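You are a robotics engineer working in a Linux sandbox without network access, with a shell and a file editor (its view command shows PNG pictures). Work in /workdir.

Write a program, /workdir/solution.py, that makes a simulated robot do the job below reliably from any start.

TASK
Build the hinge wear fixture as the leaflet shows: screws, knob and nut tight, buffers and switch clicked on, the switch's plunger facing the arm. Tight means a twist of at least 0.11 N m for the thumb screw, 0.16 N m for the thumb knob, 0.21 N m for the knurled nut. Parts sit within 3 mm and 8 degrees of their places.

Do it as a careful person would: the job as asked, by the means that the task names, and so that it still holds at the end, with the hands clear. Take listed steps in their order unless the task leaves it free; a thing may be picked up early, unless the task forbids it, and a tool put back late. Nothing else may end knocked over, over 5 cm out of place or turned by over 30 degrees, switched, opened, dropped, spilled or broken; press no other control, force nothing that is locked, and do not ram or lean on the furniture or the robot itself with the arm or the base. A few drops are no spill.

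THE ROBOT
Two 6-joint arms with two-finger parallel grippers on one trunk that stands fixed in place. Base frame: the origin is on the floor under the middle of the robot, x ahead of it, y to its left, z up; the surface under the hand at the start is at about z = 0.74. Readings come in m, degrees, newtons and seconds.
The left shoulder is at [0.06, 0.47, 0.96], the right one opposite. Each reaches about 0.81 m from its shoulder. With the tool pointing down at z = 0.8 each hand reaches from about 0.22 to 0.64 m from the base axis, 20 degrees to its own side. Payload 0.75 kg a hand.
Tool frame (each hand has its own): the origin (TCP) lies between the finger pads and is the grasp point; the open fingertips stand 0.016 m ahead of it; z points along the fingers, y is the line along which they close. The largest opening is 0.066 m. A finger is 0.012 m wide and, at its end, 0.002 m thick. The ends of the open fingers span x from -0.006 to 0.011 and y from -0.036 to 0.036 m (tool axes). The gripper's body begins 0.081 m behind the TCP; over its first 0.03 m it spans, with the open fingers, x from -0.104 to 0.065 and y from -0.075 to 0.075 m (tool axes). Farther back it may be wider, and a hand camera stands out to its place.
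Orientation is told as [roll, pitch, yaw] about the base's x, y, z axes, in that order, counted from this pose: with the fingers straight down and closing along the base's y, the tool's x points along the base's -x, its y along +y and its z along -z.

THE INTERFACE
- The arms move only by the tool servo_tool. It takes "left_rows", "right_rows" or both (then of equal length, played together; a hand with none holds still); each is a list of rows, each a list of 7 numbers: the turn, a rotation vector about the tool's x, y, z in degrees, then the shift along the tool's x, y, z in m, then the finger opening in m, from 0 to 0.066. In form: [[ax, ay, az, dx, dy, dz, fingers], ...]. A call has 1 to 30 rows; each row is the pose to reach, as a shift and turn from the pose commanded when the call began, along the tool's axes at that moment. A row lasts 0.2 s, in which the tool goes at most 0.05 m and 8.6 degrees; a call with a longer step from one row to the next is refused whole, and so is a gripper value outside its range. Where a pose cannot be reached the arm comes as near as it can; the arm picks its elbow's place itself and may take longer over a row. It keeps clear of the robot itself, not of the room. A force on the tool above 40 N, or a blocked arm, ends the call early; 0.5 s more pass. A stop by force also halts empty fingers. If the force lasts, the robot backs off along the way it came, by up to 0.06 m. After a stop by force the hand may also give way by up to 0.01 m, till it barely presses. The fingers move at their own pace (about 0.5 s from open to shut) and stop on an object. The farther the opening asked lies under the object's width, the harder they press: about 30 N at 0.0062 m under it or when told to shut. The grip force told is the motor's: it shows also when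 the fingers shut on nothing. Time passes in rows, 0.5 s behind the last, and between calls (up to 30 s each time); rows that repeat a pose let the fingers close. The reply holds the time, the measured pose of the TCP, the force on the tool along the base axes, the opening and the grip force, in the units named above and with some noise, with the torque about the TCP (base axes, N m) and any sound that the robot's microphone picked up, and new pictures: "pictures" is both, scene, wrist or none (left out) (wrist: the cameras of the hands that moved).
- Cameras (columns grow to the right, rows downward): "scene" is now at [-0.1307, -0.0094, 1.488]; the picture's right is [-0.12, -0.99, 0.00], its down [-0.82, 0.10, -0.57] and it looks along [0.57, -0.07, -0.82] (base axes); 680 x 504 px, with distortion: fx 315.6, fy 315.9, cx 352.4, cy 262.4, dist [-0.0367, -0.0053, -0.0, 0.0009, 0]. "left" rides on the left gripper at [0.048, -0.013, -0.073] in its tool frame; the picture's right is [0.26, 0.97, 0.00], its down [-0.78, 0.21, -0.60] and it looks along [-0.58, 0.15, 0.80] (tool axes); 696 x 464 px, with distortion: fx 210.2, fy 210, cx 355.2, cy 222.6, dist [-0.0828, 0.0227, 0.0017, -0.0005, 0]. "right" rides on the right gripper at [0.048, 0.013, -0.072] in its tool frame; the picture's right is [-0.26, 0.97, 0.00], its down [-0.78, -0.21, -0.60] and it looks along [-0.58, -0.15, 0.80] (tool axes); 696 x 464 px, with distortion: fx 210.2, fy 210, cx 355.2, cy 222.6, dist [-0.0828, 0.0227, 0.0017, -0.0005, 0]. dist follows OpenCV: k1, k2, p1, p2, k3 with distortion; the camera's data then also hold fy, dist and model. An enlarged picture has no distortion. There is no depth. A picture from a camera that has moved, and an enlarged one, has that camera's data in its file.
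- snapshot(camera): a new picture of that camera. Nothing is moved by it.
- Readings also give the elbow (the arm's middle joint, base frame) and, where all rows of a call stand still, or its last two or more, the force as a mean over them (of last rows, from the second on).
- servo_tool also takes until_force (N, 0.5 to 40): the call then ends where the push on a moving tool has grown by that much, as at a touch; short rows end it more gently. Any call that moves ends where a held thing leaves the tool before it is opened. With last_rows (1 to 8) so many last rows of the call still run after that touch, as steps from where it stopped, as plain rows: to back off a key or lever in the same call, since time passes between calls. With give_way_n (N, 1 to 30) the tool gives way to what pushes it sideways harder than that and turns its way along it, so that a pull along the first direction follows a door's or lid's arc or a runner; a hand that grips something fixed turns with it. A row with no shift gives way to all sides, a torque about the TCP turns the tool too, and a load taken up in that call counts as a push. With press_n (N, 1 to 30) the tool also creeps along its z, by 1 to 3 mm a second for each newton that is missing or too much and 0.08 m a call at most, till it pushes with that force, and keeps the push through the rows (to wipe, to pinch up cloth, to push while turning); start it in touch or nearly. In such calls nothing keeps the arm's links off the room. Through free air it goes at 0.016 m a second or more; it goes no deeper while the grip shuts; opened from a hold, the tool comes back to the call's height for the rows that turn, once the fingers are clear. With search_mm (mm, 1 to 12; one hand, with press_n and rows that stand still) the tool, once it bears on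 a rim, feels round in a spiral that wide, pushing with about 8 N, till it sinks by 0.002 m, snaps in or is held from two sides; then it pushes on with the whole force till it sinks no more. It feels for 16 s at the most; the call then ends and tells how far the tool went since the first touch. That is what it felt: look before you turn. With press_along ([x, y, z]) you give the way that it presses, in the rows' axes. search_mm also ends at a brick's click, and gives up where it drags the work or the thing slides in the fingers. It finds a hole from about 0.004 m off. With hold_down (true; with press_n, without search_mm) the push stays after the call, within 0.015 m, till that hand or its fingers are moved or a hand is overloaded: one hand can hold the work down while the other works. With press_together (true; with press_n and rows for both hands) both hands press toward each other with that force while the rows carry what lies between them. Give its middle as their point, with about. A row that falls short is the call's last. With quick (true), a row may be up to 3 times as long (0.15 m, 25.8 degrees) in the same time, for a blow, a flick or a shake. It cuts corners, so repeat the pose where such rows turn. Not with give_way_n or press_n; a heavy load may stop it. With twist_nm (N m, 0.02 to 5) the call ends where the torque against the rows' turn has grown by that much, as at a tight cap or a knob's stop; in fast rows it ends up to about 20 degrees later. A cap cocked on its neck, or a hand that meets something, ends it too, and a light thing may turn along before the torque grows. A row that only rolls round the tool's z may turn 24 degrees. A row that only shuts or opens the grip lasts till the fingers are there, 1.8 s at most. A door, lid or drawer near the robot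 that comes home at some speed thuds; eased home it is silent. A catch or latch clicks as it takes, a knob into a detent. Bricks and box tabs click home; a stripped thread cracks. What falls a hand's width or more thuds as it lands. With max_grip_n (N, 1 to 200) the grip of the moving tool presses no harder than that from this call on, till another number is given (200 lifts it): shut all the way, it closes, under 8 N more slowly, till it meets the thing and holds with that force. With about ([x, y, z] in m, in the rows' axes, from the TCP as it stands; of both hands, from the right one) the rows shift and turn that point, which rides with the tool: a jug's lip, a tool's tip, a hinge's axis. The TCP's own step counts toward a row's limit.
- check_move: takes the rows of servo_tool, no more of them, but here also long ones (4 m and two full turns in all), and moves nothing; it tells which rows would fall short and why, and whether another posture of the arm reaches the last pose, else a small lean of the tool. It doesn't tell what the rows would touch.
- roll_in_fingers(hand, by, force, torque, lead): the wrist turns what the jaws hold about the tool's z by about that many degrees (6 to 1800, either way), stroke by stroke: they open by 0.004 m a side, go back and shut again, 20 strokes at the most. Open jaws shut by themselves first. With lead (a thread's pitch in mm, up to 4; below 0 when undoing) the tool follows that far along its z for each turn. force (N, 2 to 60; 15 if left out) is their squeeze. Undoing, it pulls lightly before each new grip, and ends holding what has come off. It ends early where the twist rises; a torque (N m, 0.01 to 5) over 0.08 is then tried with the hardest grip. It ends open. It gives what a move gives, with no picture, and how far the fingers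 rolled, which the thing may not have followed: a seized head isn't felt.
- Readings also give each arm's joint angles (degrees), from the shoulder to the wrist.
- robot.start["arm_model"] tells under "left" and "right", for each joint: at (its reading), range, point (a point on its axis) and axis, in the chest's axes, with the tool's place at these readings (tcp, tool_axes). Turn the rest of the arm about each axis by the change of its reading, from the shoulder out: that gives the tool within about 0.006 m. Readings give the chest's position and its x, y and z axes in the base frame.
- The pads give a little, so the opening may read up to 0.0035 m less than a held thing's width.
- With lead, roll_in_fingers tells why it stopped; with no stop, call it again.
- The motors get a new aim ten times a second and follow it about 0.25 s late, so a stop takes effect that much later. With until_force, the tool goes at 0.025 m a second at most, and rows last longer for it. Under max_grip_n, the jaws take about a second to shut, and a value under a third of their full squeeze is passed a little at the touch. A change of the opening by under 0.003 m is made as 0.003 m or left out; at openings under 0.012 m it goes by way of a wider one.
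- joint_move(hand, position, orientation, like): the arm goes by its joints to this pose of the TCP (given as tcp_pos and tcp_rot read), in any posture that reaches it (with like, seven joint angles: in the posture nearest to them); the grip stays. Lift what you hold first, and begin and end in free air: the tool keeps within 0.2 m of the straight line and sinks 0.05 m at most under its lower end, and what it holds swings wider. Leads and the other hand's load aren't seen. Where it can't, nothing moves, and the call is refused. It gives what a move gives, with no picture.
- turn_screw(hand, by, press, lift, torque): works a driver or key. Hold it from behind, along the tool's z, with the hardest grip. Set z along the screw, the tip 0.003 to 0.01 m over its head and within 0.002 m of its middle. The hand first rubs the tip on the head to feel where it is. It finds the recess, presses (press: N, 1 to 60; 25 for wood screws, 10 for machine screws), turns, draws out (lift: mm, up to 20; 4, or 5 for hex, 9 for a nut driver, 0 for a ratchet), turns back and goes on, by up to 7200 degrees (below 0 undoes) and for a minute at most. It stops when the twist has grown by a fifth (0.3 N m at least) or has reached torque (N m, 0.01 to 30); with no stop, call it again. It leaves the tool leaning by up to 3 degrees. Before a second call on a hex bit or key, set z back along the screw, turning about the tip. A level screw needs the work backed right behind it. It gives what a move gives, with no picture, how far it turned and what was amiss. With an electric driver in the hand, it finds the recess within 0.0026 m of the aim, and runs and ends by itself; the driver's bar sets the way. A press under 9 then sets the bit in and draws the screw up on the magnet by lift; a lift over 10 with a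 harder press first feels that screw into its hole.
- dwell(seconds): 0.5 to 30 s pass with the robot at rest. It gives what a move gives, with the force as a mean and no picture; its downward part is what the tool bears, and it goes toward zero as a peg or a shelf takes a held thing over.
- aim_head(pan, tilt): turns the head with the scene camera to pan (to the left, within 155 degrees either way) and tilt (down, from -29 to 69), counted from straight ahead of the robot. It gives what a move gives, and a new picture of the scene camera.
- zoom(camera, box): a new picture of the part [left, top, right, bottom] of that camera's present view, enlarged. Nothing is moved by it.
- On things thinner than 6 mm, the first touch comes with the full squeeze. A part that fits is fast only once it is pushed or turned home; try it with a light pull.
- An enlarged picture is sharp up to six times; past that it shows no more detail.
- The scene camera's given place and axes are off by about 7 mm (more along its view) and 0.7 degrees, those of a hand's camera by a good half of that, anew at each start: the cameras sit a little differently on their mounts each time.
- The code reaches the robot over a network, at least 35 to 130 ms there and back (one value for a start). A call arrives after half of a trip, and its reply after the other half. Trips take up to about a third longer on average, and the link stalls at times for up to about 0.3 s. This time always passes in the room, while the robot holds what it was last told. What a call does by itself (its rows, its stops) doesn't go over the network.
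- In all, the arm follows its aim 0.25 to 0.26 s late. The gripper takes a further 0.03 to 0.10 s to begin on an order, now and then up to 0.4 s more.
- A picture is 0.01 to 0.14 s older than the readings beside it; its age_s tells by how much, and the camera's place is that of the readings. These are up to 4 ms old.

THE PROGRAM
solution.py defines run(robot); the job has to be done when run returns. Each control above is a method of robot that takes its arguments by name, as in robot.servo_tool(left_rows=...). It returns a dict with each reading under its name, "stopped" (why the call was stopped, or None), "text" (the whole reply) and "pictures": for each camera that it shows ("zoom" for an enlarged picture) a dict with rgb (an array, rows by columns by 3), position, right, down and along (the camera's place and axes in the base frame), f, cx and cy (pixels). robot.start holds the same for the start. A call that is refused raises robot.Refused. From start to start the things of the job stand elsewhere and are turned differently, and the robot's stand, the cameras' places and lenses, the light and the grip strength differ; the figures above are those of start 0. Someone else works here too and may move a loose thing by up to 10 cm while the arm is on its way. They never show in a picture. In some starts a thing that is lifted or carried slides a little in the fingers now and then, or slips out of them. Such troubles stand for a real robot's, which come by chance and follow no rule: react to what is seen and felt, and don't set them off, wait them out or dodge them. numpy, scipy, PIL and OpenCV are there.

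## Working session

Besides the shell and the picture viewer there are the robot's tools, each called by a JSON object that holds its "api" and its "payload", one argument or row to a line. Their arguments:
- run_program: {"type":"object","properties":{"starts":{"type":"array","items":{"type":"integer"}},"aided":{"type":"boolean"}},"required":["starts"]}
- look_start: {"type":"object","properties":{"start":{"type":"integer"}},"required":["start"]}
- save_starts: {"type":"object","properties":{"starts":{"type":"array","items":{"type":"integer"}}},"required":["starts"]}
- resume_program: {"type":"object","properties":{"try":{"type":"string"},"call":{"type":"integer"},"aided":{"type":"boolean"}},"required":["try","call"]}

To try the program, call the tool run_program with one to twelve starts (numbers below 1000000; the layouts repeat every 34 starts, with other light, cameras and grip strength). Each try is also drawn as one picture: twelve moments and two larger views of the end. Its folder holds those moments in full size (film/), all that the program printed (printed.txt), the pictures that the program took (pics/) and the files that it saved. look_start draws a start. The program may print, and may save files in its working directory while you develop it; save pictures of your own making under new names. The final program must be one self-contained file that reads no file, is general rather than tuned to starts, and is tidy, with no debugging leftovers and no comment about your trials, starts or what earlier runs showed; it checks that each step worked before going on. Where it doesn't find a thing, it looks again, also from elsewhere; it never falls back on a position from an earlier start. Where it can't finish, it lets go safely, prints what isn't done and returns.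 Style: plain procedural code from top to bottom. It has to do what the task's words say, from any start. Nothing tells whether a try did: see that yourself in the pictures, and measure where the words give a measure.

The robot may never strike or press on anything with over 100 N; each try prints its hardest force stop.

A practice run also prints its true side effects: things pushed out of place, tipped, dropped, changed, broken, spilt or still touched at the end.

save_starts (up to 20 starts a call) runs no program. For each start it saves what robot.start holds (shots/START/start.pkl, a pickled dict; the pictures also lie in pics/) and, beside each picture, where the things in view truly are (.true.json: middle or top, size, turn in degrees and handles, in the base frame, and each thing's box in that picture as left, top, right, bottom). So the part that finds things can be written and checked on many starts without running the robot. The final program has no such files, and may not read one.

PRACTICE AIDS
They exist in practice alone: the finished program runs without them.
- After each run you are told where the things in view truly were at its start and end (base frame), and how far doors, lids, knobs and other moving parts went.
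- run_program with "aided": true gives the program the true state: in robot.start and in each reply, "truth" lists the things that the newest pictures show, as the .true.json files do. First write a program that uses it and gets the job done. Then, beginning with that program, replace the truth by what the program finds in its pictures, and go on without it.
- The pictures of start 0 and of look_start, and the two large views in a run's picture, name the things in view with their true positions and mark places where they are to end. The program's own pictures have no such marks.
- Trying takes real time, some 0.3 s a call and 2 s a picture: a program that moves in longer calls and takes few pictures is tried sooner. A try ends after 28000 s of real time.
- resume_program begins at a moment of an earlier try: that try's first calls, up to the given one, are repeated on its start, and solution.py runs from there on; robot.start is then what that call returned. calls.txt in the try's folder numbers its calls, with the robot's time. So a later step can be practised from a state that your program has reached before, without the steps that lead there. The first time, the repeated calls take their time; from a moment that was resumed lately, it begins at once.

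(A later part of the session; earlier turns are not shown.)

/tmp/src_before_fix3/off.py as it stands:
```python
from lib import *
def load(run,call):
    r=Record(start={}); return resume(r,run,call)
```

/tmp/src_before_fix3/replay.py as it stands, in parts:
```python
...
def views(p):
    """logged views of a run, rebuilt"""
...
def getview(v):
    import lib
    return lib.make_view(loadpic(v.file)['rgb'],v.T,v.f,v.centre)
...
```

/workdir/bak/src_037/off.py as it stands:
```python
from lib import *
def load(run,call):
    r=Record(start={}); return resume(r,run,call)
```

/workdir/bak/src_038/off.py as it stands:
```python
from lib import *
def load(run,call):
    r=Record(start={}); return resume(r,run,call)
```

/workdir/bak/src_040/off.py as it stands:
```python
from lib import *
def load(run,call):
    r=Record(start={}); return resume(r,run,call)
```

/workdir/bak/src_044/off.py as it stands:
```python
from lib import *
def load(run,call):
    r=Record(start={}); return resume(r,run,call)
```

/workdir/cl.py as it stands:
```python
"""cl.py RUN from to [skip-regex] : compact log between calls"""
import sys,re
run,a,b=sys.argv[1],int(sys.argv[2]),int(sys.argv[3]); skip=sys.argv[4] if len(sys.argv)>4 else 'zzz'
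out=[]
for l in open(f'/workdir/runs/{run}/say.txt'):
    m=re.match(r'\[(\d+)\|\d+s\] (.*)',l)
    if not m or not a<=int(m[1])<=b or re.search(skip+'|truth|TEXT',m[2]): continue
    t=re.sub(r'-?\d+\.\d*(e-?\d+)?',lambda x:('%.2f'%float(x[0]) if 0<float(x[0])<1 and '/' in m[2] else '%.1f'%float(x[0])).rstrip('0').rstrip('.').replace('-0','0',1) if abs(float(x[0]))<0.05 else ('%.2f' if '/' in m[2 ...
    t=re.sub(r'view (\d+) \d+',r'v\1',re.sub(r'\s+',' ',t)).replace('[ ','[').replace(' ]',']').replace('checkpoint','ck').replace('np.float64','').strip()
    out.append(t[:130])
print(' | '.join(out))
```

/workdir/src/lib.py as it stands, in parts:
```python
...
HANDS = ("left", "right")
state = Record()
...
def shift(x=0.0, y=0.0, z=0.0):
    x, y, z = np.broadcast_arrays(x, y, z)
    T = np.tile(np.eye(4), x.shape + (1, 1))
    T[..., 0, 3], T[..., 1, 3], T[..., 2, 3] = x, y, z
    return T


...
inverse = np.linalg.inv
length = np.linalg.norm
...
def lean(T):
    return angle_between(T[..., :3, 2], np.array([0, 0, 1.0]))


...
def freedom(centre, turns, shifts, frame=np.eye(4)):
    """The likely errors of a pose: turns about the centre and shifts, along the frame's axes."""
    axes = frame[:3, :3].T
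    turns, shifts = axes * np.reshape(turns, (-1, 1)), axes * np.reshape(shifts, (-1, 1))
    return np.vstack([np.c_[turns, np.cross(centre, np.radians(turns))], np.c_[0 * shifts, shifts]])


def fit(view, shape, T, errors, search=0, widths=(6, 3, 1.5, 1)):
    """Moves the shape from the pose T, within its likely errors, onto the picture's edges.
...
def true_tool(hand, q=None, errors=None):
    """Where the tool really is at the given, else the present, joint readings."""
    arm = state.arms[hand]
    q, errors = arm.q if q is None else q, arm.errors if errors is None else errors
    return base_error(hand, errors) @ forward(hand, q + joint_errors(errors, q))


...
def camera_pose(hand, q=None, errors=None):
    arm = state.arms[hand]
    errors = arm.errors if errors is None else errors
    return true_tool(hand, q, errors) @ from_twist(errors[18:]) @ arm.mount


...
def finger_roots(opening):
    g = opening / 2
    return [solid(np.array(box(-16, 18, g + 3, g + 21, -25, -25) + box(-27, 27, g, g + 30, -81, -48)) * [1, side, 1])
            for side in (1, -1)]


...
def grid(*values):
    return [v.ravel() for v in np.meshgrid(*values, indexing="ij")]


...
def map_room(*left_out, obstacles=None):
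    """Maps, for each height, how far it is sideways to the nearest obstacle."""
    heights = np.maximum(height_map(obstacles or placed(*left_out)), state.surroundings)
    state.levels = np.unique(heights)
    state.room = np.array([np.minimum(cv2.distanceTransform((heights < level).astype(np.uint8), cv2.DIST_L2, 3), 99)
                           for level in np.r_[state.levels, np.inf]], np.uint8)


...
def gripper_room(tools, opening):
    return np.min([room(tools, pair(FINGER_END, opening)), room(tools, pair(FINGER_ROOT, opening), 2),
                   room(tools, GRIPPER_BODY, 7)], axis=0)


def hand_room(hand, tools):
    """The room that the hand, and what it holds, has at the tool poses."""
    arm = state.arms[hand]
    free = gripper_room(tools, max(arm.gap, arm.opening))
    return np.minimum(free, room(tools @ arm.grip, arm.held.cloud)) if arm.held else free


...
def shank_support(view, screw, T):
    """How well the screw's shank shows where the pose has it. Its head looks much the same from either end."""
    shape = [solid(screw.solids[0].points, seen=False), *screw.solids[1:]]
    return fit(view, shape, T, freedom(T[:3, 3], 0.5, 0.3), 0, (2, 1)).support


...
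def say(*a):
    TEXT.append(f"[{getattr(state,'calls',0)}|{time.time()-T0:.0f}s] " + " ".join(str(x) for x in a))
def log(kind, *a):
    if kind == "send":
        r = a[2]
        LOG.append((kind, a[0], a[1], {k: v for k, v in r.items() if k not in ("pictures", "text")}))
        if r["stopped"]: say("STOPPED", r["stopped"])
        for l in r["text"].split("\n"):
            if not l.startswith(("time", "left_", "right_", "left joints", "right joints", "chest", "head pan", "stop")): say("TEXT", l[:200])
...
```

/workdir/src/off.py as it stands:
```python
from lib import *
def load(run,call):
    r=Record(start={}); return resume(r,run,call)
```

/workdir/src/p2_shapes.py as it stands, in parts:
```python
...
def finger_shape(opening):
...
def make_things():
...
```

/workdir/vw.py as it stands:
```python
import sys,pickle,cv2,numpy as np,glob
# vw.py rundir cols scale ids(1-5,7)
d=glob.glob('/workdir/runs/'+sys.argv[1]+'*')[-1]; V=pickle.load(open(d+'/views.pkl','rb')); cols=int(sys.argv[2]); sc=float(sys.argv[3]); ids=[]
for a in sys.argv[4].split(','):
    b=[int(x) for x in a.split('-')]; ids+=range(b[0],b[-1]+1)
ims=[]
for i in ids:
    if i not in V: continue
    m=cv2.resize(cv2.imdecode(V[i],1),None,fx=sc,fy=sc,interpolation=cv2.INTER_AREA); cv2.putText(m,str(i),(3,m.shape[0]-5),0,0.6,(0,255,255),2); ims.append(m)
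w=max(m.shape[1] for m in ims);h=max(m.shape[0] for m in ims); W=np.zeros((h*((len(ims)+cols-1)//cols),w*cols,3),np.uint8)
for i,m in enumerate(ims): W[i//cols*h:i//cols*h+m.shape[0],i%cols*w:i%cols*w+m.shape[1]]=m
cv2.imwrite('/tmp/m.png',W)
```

View /tmp/m.png

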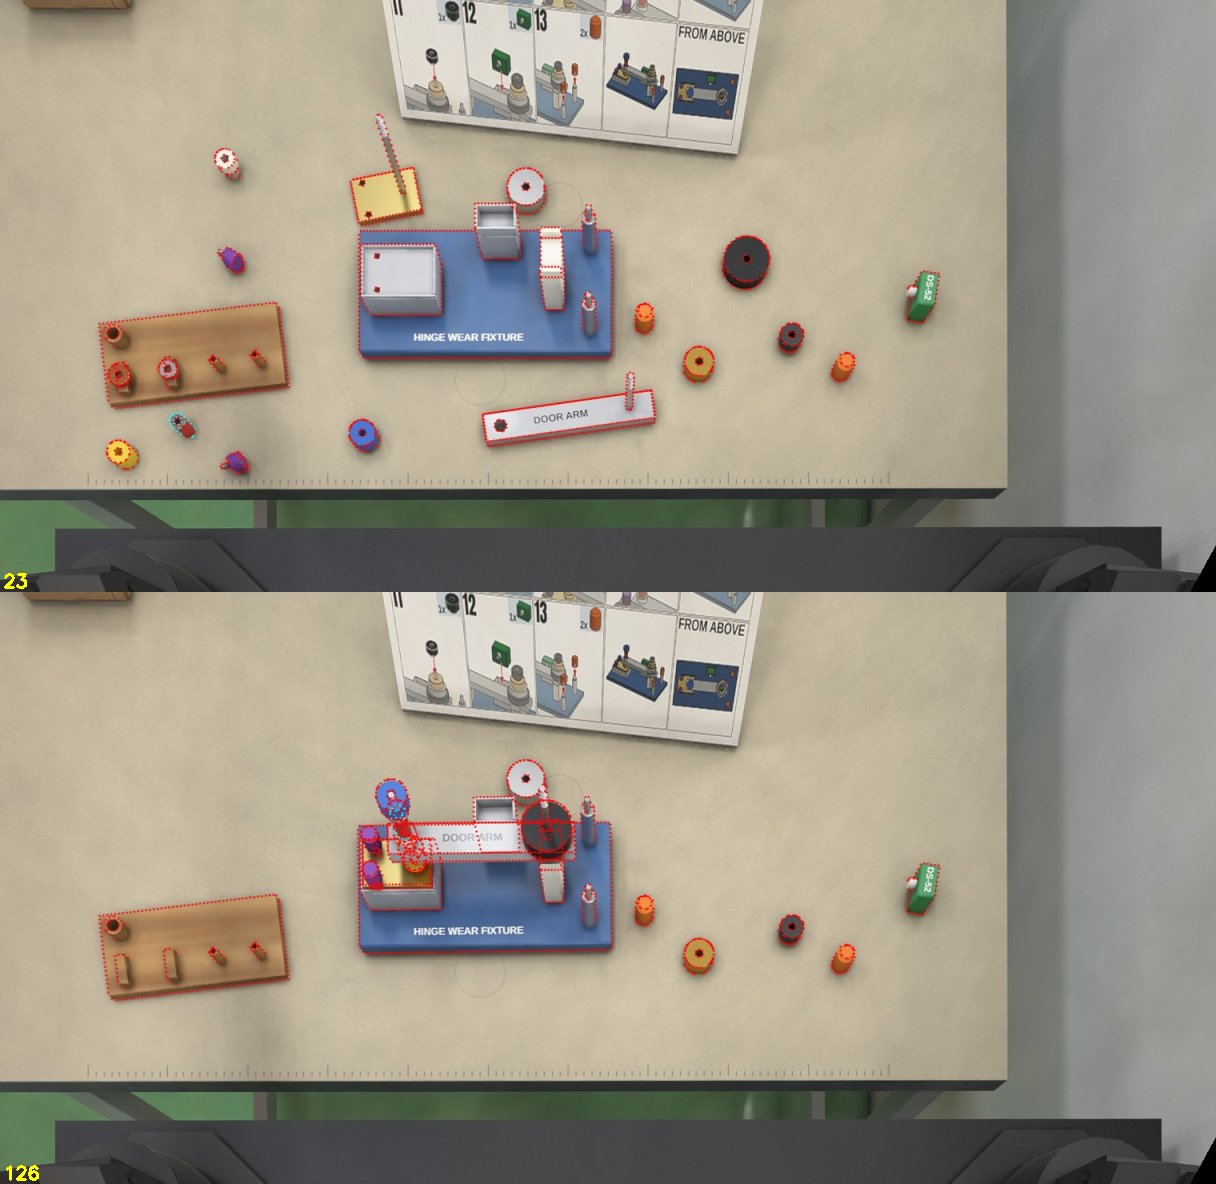

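```bash
cd /workdir/src; cat > t.py <<'EOF'
import glob,re,numpy as np,collections
S=collections.defaultdict(list)
for f in sorted(glob.glob('/workdir/runs/039_*/say.txt')+glob.glob('/workdir/runs/04[04]_*/say.txt')):
    for l in open(f):
        m=re.search(r'view (\d+) \d+ (check|spot|hold) ([a-z ]+) ([\d.]+)/(\d+)',l)
        if m: S[m[2],m[3]].append((float(m[4]),f.split('/')[3].replace('start',''),m[1]))
for k in sorted(S):
    if k[0]!='check': continue
    v=sorted(S[k]); print(k[1],len(v),'med',np.median([a[0] for a in v]),' '.join('%.2f(%s v%s)'%a for a in v[:7]))
EOF
python t.py
```

```text
bearing 34 med 0.98 0.93(040_35 v106) 0.94(039_47 v110) 0.96(044_24 v96) 0.96(044_28 v93) 0.97(039_35 v106) 0.97(039_45 v101) 0.97(039_48 v92)
black disc 32 med 0.99 0.92(040_38 v151) 0.92(040_46 v159) 0.93(039_48 v146) 0.93(040_53 v167) 0.96(039_41 v179) 0.96(044_23 v125) 0.96(044_29 v154)
bracket 87 med 0.94 0.58(044_21 v104) 0.58(044_21 v70) 0.58(044_21 v81) 0.62(044_21 v59) 0.64(044_21 v63) 0.64(044_21 v95) 0.65(044_21 v79)
bush 68 med 0.945 0.37(039_36 v113) 0.70(040_42 v123) 0.75(039_15 v98) 0.77(040_53 v132) 0.79(040_43 v99) 0.82(044_27 v111) 0.86(039_9 v123)
door arm 39 med 0.98 0.89(039_9 v101) 0.94(044_25 v107) 0.95(040_35 v114) 0.96(039_35 v114) 0.96(040_50 v96) 0.96(044_29 v111) 0.96(044_30 v116)
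first buffer 62 med 0.85 0.77(040_49 v175) 0.77(044_22 v193) 0.78(039_15 v179) 0.78(039_52 v195) 0.79(039_36 v199) 0.79(039_44 v212) 0.79(044_22 v196)
first screw 72 med 0.745 0.44(040_34 v68) 0.48(040_34 v70) 0.56(039_9 v56) 0.57(039_52 v65) 0.58(044_30 v60) 0.59(044_24 v64) 0.60(044_25 v68)
gold disc 31 med 0.99 0.94(040_42 v177) 0.94(040_46 v175) 0.97(039_48 v162) 0.97(044_27 v165) 0.97(044_31 v161) 0.99(039_15 v149) 0.99(039_40 v161)
knob 64 med 0.92 0.83(040_49 v118) 0.84(040_53 v159) 0.85(044_24 v141) 0.87(039_52 v138) 0.87(040_43 v125) 0.87(044_23 v114) 0.87(044_25 v150)
nut 63 med 0.91 0.83(040_35 v181) 0.84(039_9 v185) 0.85(039_15 v160) 0.85(039_44 v193) 0.85(040_50 v185) 0.87(040_35 v184) 0.87(044_30 v195)
second buffer 60 med 0.86 0.77(039_47 v218) 0.78(044_27 v210) 0.79(040_34 v212) 0.79(040_49 v186) 0.81(039_15 v190) 0.81(039_9 v215) 0.81(040_50 v219)
second screw 78 med 0.69 0.27(040_37 v78) 0.28(040_37 v82) 0.32(040_37 v98) 0.35(040_37 v80) 0.35(040_37 v96) 0.36(040_37 v70) 0.37(040_37 v72)
silver disc 31 med 0.99 0.92(039_48 v154) 0.94(040_38 v159) 0.95(044_31 v153) 0.96(044_25 v169) 0.97(040_53 v175) 0.97(044_29 v162) 0.98(039_9 v166)
sleeve 33 med 0.99 0.96(040_43 v109) 0.96(044_30 v137) 0.97(039_40 v118) 0.97(039_41 v148) 0.97(040_35 v130) 0.97(040_42 v131) 0.98(039_36 v123)
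switch 62 med 0.98 0.93(039_15 v168) 0.95(039_52 v184) 0.96(039_45 v201) 0.96(039_48 v181) 0.96(040_49 v164) 0.97(039_39 v186) 0.97(039_47 v196)
thrust washer 34 med 0.98 0.96(039_45 v87) 0.96(040_35 v98) 0.96(040_75 v91) 0.96(044_20 v83) 0.97(039_35 v98) 0.97(039_41 v111) 0.97(039_47 v102)
top washer 32 med 0.865 0.73(040_49 v110) 0.75(039_36 v131) 0.75(044_25 v142) 0.75(044_27 v130) 0.76(044_28 v131) 0.77(039_40 v126) 0.77(044_26 v148)
```

```bash
cd /workdir/src; sed -i 's/    if k\[0\]!=.check.: continue/    if k!=("check","bracket"): continue/; s/v\[:7\]/v[:30]/' t.py; python t.py; cd ..; python cl.py 044_start21 70 420 'settle|down|stroke|   at|pulled|fixture|lookout' | fold -w 200 | head -24; python vw.py 044_start21 3 0.6 59,63,70
```

```text
bracket 87 med 0.94 0.58(044_21 v104) 0.58(044_21 v70) 0.58(044_21 v81) 0.62(044_21 v59) 0.64(044_21 v63) 0.64(044_21 v95) 0.65(044_21 v79) 0.66(044_21 v106) 0.66(044_21 v68) 0.68(044_21 v108) 0.73(039_44 v56) 0.73(044_21 v72) 0.73(044_21 v86) 0.74(044_21 v90) 0.76(040_53 v62) 0.76(044_21 v61) 0.77(039_44 v47) 0.77(039_44 v49) 0.79(044_21 v77) 0.79(044_21 v97) 0.82(044_21 v99) 0.84(044_21 v88) 0.85(040_53 v53) 0.87(040_53 v57) 0.87(040_75 v57) 0.88(039_41 v53) 0.89(039_47 v68) 0.89(040_43 v45) 0.89(040_53 v64) 0.89(044_26 v54)
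view 23 table; missing ['bracket'] weak [] odd [('gold disc', 68, 17)] | ck prepared 74 | goal [0 0 -90.0 410.0 -50.0 0] 0 now [0 0 -102.1 580.9 -50.2 0] 408.0 | route door arm right [545.0 -260.0 0] 
tilt 0 0 grip [90.0 0 8.0] costs [0 0 10.7] | v24 spot door arm 0.98/443 | spot [-0.7 1.0 0.5] [0 0 0] at [405.6 -171.1 33.0] 0 | v25 spot door arm 0.97/431 | spot [0.4 -0.3 0.4] [0 0 0] at [406.0 -17
1.4 33.4] 0 | v26 hold door arm 0.96/254 | hold gap 33.7 turn [0 -0.6 -0.1] shift [-0.2 -0.1 -0.5] | v27 hold door arm 0.94/254 | hold gap 33.7 turn [0 -0.2 -0.1] shift [0.1 -0.1 0.2] | route first sc
rew left [533.0 267.9 9.5] tilt 0 0 grip [0 0 22.0] costs [0 0 11.4] | v28 spot first screw 0.99/163 | spot [0.4 0.5 -0.1] [0 0 0.6] at [400.5 82.6 9.9] 90.0 | v29 spot first screw 0.90/225 | spot [0 
0 0.1] [0 0 0.1] at [400.4 82.7 10.0] 90.0 | v30 hold first screw 1.00/77 | hold gap 17.5 turn [0 -0.4 0.2] shift [-2.1 0 -1.5] | v31 hold first screw 1.00/79 | hold gap 17.5 turn [0 0 0] shift [0 0 -
0.1] | route gold disc right [520.0 -540.0 0] tilt 18.0 50.0 grip [0 0 9.0] costs [0.7 1.7 7.9] | v32 spot gold disc 0.37/126 | SETBACK the gold disc is not where it was | ck setback 124 | view 33 tab
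le; missing ['bracket'] weak [] odd [('gold disc', 90, 18)] | goal [0 0 -90.0 410.0 -50.0 0] 0 now [0 0 -102.1 580.9 -50.2 0] 408.0 | route gold disc right [540.0 -560.0 0] tilt 40.0 50.0 grip [0 0 9.
0] costs [2.5 1.7 8.1] | v34 spot gold disc 0.43/140 | SETBACK the gold disc is not where it was | ck setback 142 | view 35 table; missing ['bracket', 'bearing'] weak [] odd [('gold disc', 90, 18)] | 
goal [0 0 -90.0 410.0 -50.0 0] 0 now [0 0 -102.1 580.9 -50.2 0] 408.0 | base [0.1 -0.2 0.1] strain 0.3 | pull right 0.1 70.2 [131.1 -49.4 54.0] [0 -0.7 2.2] [-145.2 -13.2 0] | base [0.1 0.2 0.2] strai
n 0.3 | pull left 30.1 -75.3 [-103.8 -20.4 57.1] [-0.1 0.1 2.4] [-193.1 -1.8 0] | view 40 table; missing ['bracket', 'bearing'] weak [] odd [('gold disc', 90, 18)] | goal [0 0 -90.0 410.0 -50.0 0] 0 n
ow [0 0 -93.8 417.4 -47.3 0] 0.1 | goal [0 0 -90.0 410.0 -50.0 0] 0 now [0 0 -93.8 417.4 -47.3 0] 0.1 | view 42 table; missing ['bracket', 'bearing'] weak [] odd [('gold disc', 90, 18)] | view 43 tabl
e; missing ['bracket', 'bearing'] weak [] odd [('gold disc', 90, 18)] | view 44 table; missing ['bracket', 'bearing'] weak [] odd [('gold disc', 90, 18)] | view 45 table; missing ['bracket'] weak [] o
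dd [('gold disc', 90, 18), ('bearing', 63, 12)] | view 46 table; missing ['bracket'] weak [] odd [('gold disc', 90, 18), ('bearing', 63, 12)] | view 47 table; missing ['bracket'] weak [] odd [('gold d
isc', 90, 18), ('bearing', 63, 12)] | view 48 table; missing ['bracket'] weak [] odd [('gold disc', 90, 18), ('bearing', 63, 12)] | view 49 table; missing ['bracket'] weak [] odd [('gold disc', 90, 18
), ('bearing', 63, 12)] | view 50 table; missing ['bracket'] weak [] odd [('gold disc', 90, 18), ('bearing', 63, 12)] | view 51 table; missing ['bracket'] weak [] odd [('gold disc', 90, 18), ('bearing
', 63, 12)] | view 53 table; missing ['bracket'] weak [] odd [('gold disc', 90, 18), ('bearing', 63, 12)] | view 54 table; missing ['bracket'] weak [] odd [('gold disc', 90, 18), ('bearing', 63, 12)] 
| view 55 table; missing ['bracket'] weak [] odd [('gold disc', 90, 18), ('bearing', 63, 12)] | view 56 table; missing ['bracket'] weak [] odd [('gold disc', 90, 18), ('bearing', 63, 12)] | SETBACK th
e bracket is nowhere to be seen | ck setback 295 | view 57 table; missing ['bracket', 'bearing'] weak [] odd [('gold disc', 90, 18)] | goal [0 0 -90.0 410.0 -50.0 0] 0 now [0 0 -93.8 417.4 -47.3 0] 0.
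1 | v59 check bracket 0.62/547 | check bracket [-0.5 1.5 0.4 -3.3 -4.1 10.8] | v61 check bracket 0.76/592 | check bracket [-3.6 0.5 0.1 -0.5 -5.0 15.6] | v63 check bracket 0.64/549 | check bracket [-1
.0 0.8 0.3 -2.3 -2.9 11.0] | route bracket left final tilt 6.0 10.0 grip [0 0 55.0] costs [0.2 0.3 0] | v64 spot bracket 0.58/591 | spot [0.7 -1.7 3.4] [-0.9 -3.6 0] at [421.7 48.1 101.7] 0 | v65 spot
 bracket 0.76/689 | spot [-5.0 -1.9 -5.2] [0 0 -0.2] at [416.7 46.3 96.6] 0 | SETBACK the bracket is not in the fingers | ck setback 333 | view 66 table; missing ['bracket', 'bearing'] weak [] odd [('
gold disc', 90, 18)] | goal [0 0 -90.0 410.0 -50.0 0] 0 now [0 0 -93.8 417.4 -47.3 0] 0.1 | v68 check bracket 0.66/690 | check bracket [-1.2 0.1 0.1 2.0 -1.9 11.7] | v70 check bracket 0.58/533 | check
 bracket [-1.2 -0.3 -0.2 1.1 -3.3 0.9] | v72 check bracket 0.73/694 | check bracket [-3.1 0.2 0.1 1.0 -5.7 15.6] | route bracket left final tilt 15.0 15.0 grip [0 0 55.0] costs [0.3 0.7 0] | v73 spot 
bracket 0.63/665 | spot [6.3 3.9 5.3] [-9.1 -3.2 -0.3] at [426.1 52.5 103.6] 9.0 | v74 spot bracket 0.65/849 | spot [-1.8 1.2 -2.0] [0.9 -2.1 0.1] at [424.3 53.7 101.5] 8.0 | SETBACK the bracket is no
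```

View /tmp/m.png

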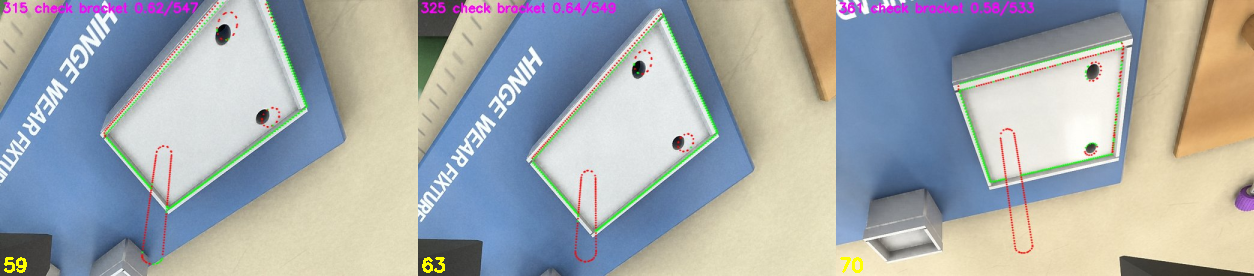

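```bash
cd /workdir/src; cat replay.py; cat p3_fit.py | sed -n '60,151p'
```

```text
import pickle, glob, json, os, sys
import numpy as np
from PIL import Image
def loadpic(f):
    f=f[:-4]; d=json.load(open(f+'.json')); d={k:(np.array(v) if isinstance(v,list) else v) for k,v in d.items()}
    d['rgb']=np.array(Image.open(f+'.png').convert('RGB')); return d
def rundir(p): return sorted(glob.glob('/workdir/runs/'+p+'*'))[-1]
def views(p):
    """logged views of a run, rebuilt"""
    import lib
    d=rundir(p); L=pickle.load(open(d+'/log.pkl','rb')); out=[]
    fs=sorted(glob.glob(d+'/pics/*zoom.png'),key=lambda f:int(os.path.basename(f).split('_')[0]))
    Z=[int(x.split()[0]) for x in open(d+'/calls.txt') if x.split()[3:4]==['zoom']]
    for l in L:
        if l[0]=='view':
            c=fs[:len(fs)-sum(z>l[2] for z in Z)]
            out.append(lib.Record(name=l[1],call=l[2],file=c[-1],T=l[3],f=l[4],centre=l[5],found=l[6],arms=l[7]))
    return out
def getview(v):
    import lib
    return lib.make_view(loadpic(v.file)['rgb'],v.T,v.f,v.centre)
def refine(items,model,P,keys,rounds=(3,2,1.5,1.2,1,1),prior=2.0):
    """items: list of [view,T,errors]"""
    import lib
    P=dict(P)
    for s in rounds:
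        m=model(P); D=[]
        for k in keys:
            m2=model(dict(P,**{k:P[k]+0.01})); D.append([(b.points-a.points)/0.01 for a,b in zip(m,m2)])
        H=np.eye(len(keys))/prior**2; g=np.zeros(len(keys)); rs=[]; F=[]
        for it in items:
            f=lib.fit(it[0],m,it[1],it[2],0,(s*1.5,s)); F.append(f)
            if not f.count: continue
            k,ia,ib=f.raw[:,6:9].astype(int).T; fr=f.raw[:,9:10]; gg=f.edges.slopes@f.T[:3,:3]
            A=np.zeros((len(k),len(keys)))
            for j in range(len(keys)):
                for kk in np.unique(k):
                    q=k==kk; d=D[j][kk]; A[q,j]=((d[ia[q]]*(1-fr[q])+d[ib[q]]*fr[q])*gg[q]).sum(1)
            W=f.weights/(4*s*s); J=f.J
            Hp=(J*W[:,None]).T@J+np.eye(J.shape[1]); C=(A*W[:,None]).T@J
            H+=(A*W[:,None]).T@A-C@np.linalg.solve(Hp,C.T); g+=(A*W[:,None]).T@f.r; rs.append(f.r[f.weights>0.5])
        d=np.linalg.solve(H,g)
        for k,x in zip(keys,d): P[k]=round(float(P[k]+x),2)
    sd=np.sqrt(np.diag(np.linalg.inv(H)))
    print('rms',np.concatenate(rs).std().round(3),' '.join(f'{k}={P[k]}({s:.2f})' for k,s in zip(keys,sd)))
    return P,F
    found = np.vstack(found)
    found = found[~hidden(shape, eye, found[:, :3], -0.2)]
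    state.raw = found #D
    return found[:, :3], found[:, 3:6]


def edge_profiles(view, shape, T, reach):
    """The picture's contrast across the shape's outline, up to reach pixels to either side."""
    M = inverse(view.T) @ T
    points, normals = outline(shape, inverse(M)[:3, 3], (3 if view.f < 800 else 5) / view.f)
    points = moved(T, points)
    pixels = project(view, points)
    keep = np.all((pixels > 3) & (pixels < np.array(view.rgb.shape[1::-1]) - 4), axis=1)
    for other, where, margin in view.blockers:
        back = inverse(where)
        keep[keep] = ~hidden(other, moved(back, view.T[:3, 3]), moved(back, points[keep]), margin)
    if keep.sum() < 8:
        return None
    state.raw = state.raw[keep] #D
    points, pixels, normals = points[keep], pixels[keep], (normals[keep] @ M[:3, :3].T)[:, :2]
    normals /= length(normals, axis=1)[:, None]
    across = pixels[:, None] + normals[:, None] * np.arange(-reach - 1, reach + 2)[:, None]
    values = sum(cv2.remap(view.layers, (across + k * normals[:, None, ::-1] * [-1, 1]).astype(np.float32), None,
                           cv2.INTER_LINEAR, borderMode=cv2.BORDER_REPLICATE) for k in (-1.5, 0, 1.5)) / 3
    contrast = length(values[:, 2:] - values[:, :-2], axis=2) / (values[:, :, 0].mean(1)[:, None] + 40)
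    local = moved(inverse(view.T), points)
    slopes = np.c_[normals, -(normals * local[:, :2]).sum(1) / local[:, 2]] * view.f / local[:, 2:]
    slopes = slopes @ view.T[:3, :3].T
    return Record(points=points, pixels=pixels, normals=normals, contrast=contrast, slopes=slopes)


def freedom(centre, turns, shifts, frame=np.eye(4)):
    """The likely errors of a pose: turns about the centre and shifts, along the frame's axes."""
    axes = frame[:3, :3].T
    turns, shifts = axes * np.reshape(turns, (-1, 1)), axes * np.reshape(shifts, (-1, 1))
    return np.vstack([np.c_[turns, np.cross(centre, np.radians(turns))], np.c_[0 * shifts, shifts]])


def fit(view, shape, T, errors, search=0, widths=(6, 3, 1.5, 1)):
    """Moves the shape from the pose T, within its likely errors, onto the picture's edges.

    The support is the share of its outline that finds an edge, the strain how far it went for its errors.
    """
    def jacobian(edges):
        motions = np.cross(np.radians(errors[None, :, :3]), edges.points[:, None]) + errors[None, :, 3:]
        return np.einsum("nk,njk->nj", edges.slopes, motions)

    def stepped(T, dx):
        x = dx @ errors
        centre = T[:3, 3]
        goal = centre + x[3:] + np.cross(np.radians(x[:3]), centre)
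        return from_twist(np.r_[x[:3], goal]) @ shift(*-centre) @ T

    missed = Record(T=T, support=0.0, strength=0.0, count=0, strain=0.0, spread=errors.T @ errors)
    x, unit = np.zeros(len(errors)), np.eye(len(errors))
    if search:
        edges = edge_profiles(view, shape, T, search)
        if edges is None:
            return missed
        votes = cv2.GaussianBlur(cv2.dilate(np.minimum(edges.contrast, 0.25), np.ones((1, 3))), (7, 1), 1.5)
        steps = np.linspace(-0.7 * search, 0.7 * search, min(2 * search, 41))
        steps = np.stack(np.meshgrid(steps, steps), -1).reshape(-1, 2)
        cells = np.clip(np.rint(steps @ edges.normals.T).astype(int) + search, 0, 2 * search)
        best = steps[votes[np.arange(len(votes)), cells].sum(1).argmax()]
        J = jacobian(edges)
        x = np.linalg.solve(J.T @ J / 50 + unit, J.T @ (edges.normals @ best) / 50)
        T = stepped(T, x)
    for width in widths:
        reach = int(3 * width + 2)
        edges = edge_profiles(view, shape, T, reach)
        if edges is None:
            return missed
        a, b, c = edges.contrast[:, :-2], edges.contrast[:, 1:-1], edges.contrast[:, 2:]
        peak = (b > a) & (b >= c) & (b > 0.04)
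        offsets = np.arange(1 - reach, reach) + 0.5 * peak * (a - c) / np.minimum(a - 2 * b + c, -1e-9)
        J, dx = jacobian(edges), 0 * x
        for _ in range(4):
            pull = peak * np.minimum(b, 0.3) * np.exp(-0.5 * ((offsets - (J @ dx)[:, None]) / width) ** 2)
            weights = pull.sum(1) / (pull.sum(1) + 0.05)
            misses = (pull * offsets).sum(1) / (pull.sum(1) + 1e-9)
            weighted = J.T * weights / (4 * width ** 2)
            dx = np.linalg.solve(weighted @ J + unit, weighted @ misses - x)
        x, T = x + dx, stepped(T, dx)
    return Record(T=T, support=np.mean(weights > 0.5), strength=weights.mean(), count=len(weights), strain=length(x),
                  edges=edges, weights=weights, J=J, r=misses - J @ dx, raw=state.raw, #D
                  spread=errors.T @ inverse(weighted @ J + unit) @ errors)


def best_fit(fits):
    return max(fits, key=lambda found: found.support)
```

```bash
cd /workdir/src; cat > t.py <<'EOF'
from off import *
import replay,glob
th=make_things(); B=th['bracket']
for run in sorted(glob.glob('/workdir/runs/044_*')+glob.glob('/workdir/runs/039_start4[14]')+glob.glob('/workdir/runs/040_start53')):
    r=run.split('/')[-1]; out=[]
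    load(r,sorted(int(f.split('_')[-1][:-4]) for f in glob.glob(run+'/ck_*.pkl'))[0])
    for v in replay.views(r):
        if v.name in('check bracket','spot bracket'):
            view=replay.getview(v)
            hand=min(HANDS,key=lambda h:length(camera_pose(h,v.arms[h][0])[:3,3]-v.T[:3,3])); q,gap=v.arms[hand]
            view.blockers.append((finger_shape(gap)+finger_roots(gap),true_tool(hand,q),1.5))
            T=v.found[0]
            f=fit(view,B.solids[1:],T,freedom(T[:3,3],0.5,0.3),0,(2,1))
            out.append('%s%.2f/%d(%.2f)'%(v.name[0],f.support,f.count,shank_support(view,B,T)))
    print(r,*out)
EOF
python t.py
```

```text
039_start41 s0.92/109(0.92) s0.96/161(0.96) c0.97/128(0.97) c0.98/132(0.98) c0.99/88(0.99) c0.99/115(0.99) c0.97/117(0.97) c0.55/51(0.55) s0.96/109(0.96) s0.93/152(0.93) c0.99/127(0.99)
039_start44 s0.98/110(0.98) s0.98/166(0.98) c0.91/131(0.91) c0.61/104(0.61) c0.55/91(0.55) c0.94/111(0.94) c0.96/89(0.96) c0.60/107(0.60) s1.00/99(1.00) s0.86/158(0.86) c1.00/98(1.00)
040_start53 s0.91/111(0.91) s0.94/157(0.94) c0.98/122(0.98) c0.96/70(0.96) c0.97/93(0.97) c0.91/70(0.91) c0.48/58(0.48) c0.94/64(0.94) s0.90/71(0.90) s0.91/101(0.91) c0.95/77(0.95)
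044_start20 s1.00/70(1.00) s0.94/93(0.94) c0.99/71(0.99)
044_start21 c0.07/117(0.07) c0.12/110(0.12) c0.04/94(0.04) s0.08/112(0.08) s0.06/128(0.06) c0.08/96(0.08) c0.00/121(0.00) c0.02/129(0.02) s0.04/108(0.04) s0.08/120(0.08) c0.11/81(0.11) c0.08/123(0.08) c0.01/114(0.01) s0.00/107(0.00) s0.00/148(0.00) c0.00/95(0.00) c0.12/67(0.12) c0.12/93(0.12) s0.03/93(0.03) s0.12/152(0.12) c0.08/136(0.08) c0.00/64(0.00) c0.00/80(0.00) s0.08/104(0.08) s0.00/147(0.00) c0.02/114(0.02) c0.02/129(0.02) c0.01/137(0.01) s0.00/61(0.00) s0.00/104(0.00)
044_start22 s0.93/69(0.93) s0.96/90(0.96) c0.99/74(0.99)
044_start23 s0.97/110(0.97) s0.94/133(0.94) c0.95/113(0.95)
044_start24 s0.98/92(0.98) s0.93/145(0.93) c0.97/104(0.97)
044_start25 s0.96/76(0.96) s0.99/103(0.99) c0.94/85(0.94)
044_start26 s0.92/74(0.92) s0.89/101(0.89) c0.90/81(0.90) c0.79/63(0.79) c0.36/77(0.36) c0.89/73(0.89) c0.74/66(0.74) c0.41/69(0.41) s0.52/73(0.52) s0.96/97(0.96) c0.99/82(0.99)
044_start27 s0.97/127(0.97) s0.99/154(0.99) c0.71/135(0.71)
044_start28 s0.95/75(0.95) s0.94/107(0.94) c1.00/82(1.00)
044_start29 s0.97/75(0.97) s0.93/103(0.93) c0.95/82(0.95)
044_start30 s0.94/70(0.94) s0.93/96(0.93) c1.00/82(1.00)
044_start31 s0.93/104(0.93) s0.95/154(0.95) c1.00/110(1.00)
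```

```bash
cd /workdir/src; cat > t.py <<'EOF'
from off import *
import pickle
th=load('044_start20',655)
L=pickle.load(open('/workdir/runs/044_start20/log.pkl','rb'))
D=th['door arm']
idx=[i for i,l in enumerate(L) if l[0]=='view' and l[1]=='hold door arm']
v=L[idx[0]]; q0=v[7]['left'][0]; grip=inverse(true_tool('left',q0))@v[6][0]
hand='left';arm=state.arms['left']; arm.held=D; arm.grip=grip; arm.gap=7; arm.opening=0; arm.q=q0
goal=L[idx[1]][7]['left'][0]; print(q0,goal)
map_room(D)
for start_lift, end_lift, drawn_in in zip(*grid((0, 6, 12, 20), (0, 6, 12, 20), (0, 1))):
        a, b = arm.q - [0, start_lift, 0, 0, 0, 0], goal - [0, end_lift, 0, 0, 0, 0]
        middle = (a + b) / 2
        middle[1:3] = np.array([-5, 95]) if drawn_in else middle[1:3]
        path = np.array([arm.q, a, middle, b, goal])
        tools = true_tool(hand, np.linspace(path[:-1], path[1:], 33, axis=1).reshape(-1, 6))
        steps = length(np.diff(tools @ [0, 33, 15, 1], axis=0), axis=1)
        danger = (np.maximum(25 - hand_room(hand, shift(z=-14) @ tools[1:]), 0) / 6) ** 2
        danger[danger > 0] += 200 * (hand_room(hand, tools[1:][danger > 0]) < 4)
        H=tools@grip
        print(start_lift,end_lift,drawn_in,round((1 + danger) @ (steps + 0.1)),'minroom',hand_room(hand,tools).min(),'g',gripper_room(tools,7).min(),'lean',lean(H).max().round(),'side tilt',np.degrees(np.arcsin(abs(H[:,2,1]).max())).round(),'low',H[:,2,3].min().round(), 'maxx',H[:,0,3].max().round())
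print(np.argwhere(state.surroundings>200)[:,0].max(), )
EOF
python t.py
```

```text
[-36.77  52.57  40.82  21.13  65.48 130.42] [ -5.11  33.68  90.08 -35.22  59.39 -79.11]
0 0 0 49284 minroom -7.0 g -7.0 lean 42.0 side tilt 42.0 low 28.0 maxx 690.0
0 0 1 10692 minroom 0.0 g 11.0 lean 59.0 side tilt 58.0 low 37.0 maxx 685.0
0 6 0 44116 minroom -7.0 g -7.0 lean 44.0 side tilt 44.0 low 37.0 maxx 703.0
0 6 1 9935 minroom 0.0 g 11.0 lean 59.0 side tilt 58.0 low 37.0 maxx 699.0
0 12 0 42101 minroom -6.0 g -6.0 lean 47.0 side tilt 47.0 low 37.0 maxx 710.0
0 12 1 6777 minroom 0.0 g 11.0 lean 59.0 side tilt 58.0 low 37.0 maxx 708.0
0 20 0 30735 minroom -3.0 g -3.0 lean 51.0 side tilt 51.0 low 37.0 maxx 709.0
0 20 1 898 minroom 11.0 g 11.0 lean 59.0 side tilt 59.0 low 37.0 maxx 709.0
6 0 0 40538 minroom -7.0 g -7.0 lean 44.0 side tilt 44.0 low 37.0 maxx 691.0
6 0 1 10893 minroom 0.0 g 12.0 lean 59.0 side tilt 58.0 low 37.0 maxx 685.0
6 6 0 38338 minroom -6.0 g -6.0 lean 47.0 side tilt 47.0 low 37.0 maxx 704.0
6 6 1 10135 minroom 0.0 g 12.0 lean 59.0 side tilt 58.0 low 37.0 maxx 699.0
6 12 0 28727 minroom 0.0 g 12.0 lean 50.0 side tilt 50.0 low 37.0 maxx 710.0
6 12 1 6978 minroom 0.0 g 12.0 lean 59.0 side tilt 58.0 low 37.0 maxx 708.0
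6 20 0 28666 minroom 0.0 g 12.0 lean 54.0 side tilt 54.0 low 37.0 maxx 709.0
6 20 1 1099 minroom 12.0 g 12.0 lean 59.0 side tilt 59.0 low 37.0 maxx 709.0
12 0 0 45373 minroom -6.0 g -6.0 lean 47.0 side tilt 47.0 low 37.0 maxx 692.0
12 0 1 11258 minroom 0.0 g 12.0 lean 59.0 side tilt 58.0 low 37.0 maxx 685.0
12 6 0 36560 minroom 0.0 g 12.0 lean 50.0 side tilt 50.0 low 37.0 maxx 704.0
12 6 1 10501 minroom 0.0 g 12.0 lean 59.0 side tilt 58.0 low 37.0 maxx 699.0
12 12 0 32957 minroom 0.0 g 12.0 lean 53.0 side tilt 53.0 low 37.0 maxx 710.0
12 12 1 7343 minroom 0.0 g 12.0 lean 59.0 side tilt 58.0 low 37.0 maxx 708.0
12 20 0 24934 minroom 0.0 g 12.0 lean 57.0 side tilt 57.0 low 37.0 maxx 709.0
12 20 1 1464 minroom 11.0 g 12.0 lean 59.0 side tilt 59.0 low 37.0 maxx 709.0
20 0 0 37517 minroom 0.0 g 12.0 lean 51.0 side tilt 50.0 low 37.0 maxx 693.0
20 0 1 11479 minroom 0.0 g 12.0 lean 59.0 side tilt 58.0 low 37.0 maxx 685.0
20 6 0 29524 minroom 0.0 g 12.0 lean 54.0 side tilt 53.0 low 37.0 maxx 705.0
20 6 1 10721 minroom 0.0 g 12.0 lean 59.0 side tilt 58.0 low 37.0 maxx 699.0
20 12 0 21238 minroom 0.0 g 12.0 lean 56.0 side tilt 56.0 low 37.0 maxx 710.0
20 12 1 7564 minroom 0.0 g 12.0 lean 59.0 side tilt 58.0 low 37.0 maxx 708.0
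20 20 0 2337 minroom 11.0 g 12.0 lean 60.0 side tilt 60.0 low 37.0 maxx 709.0
20 20 1 1684 minroom 11.0 g 12.0 lean 59.0 side tilt 59.0 low 37.0 maxx 709.0
221
```

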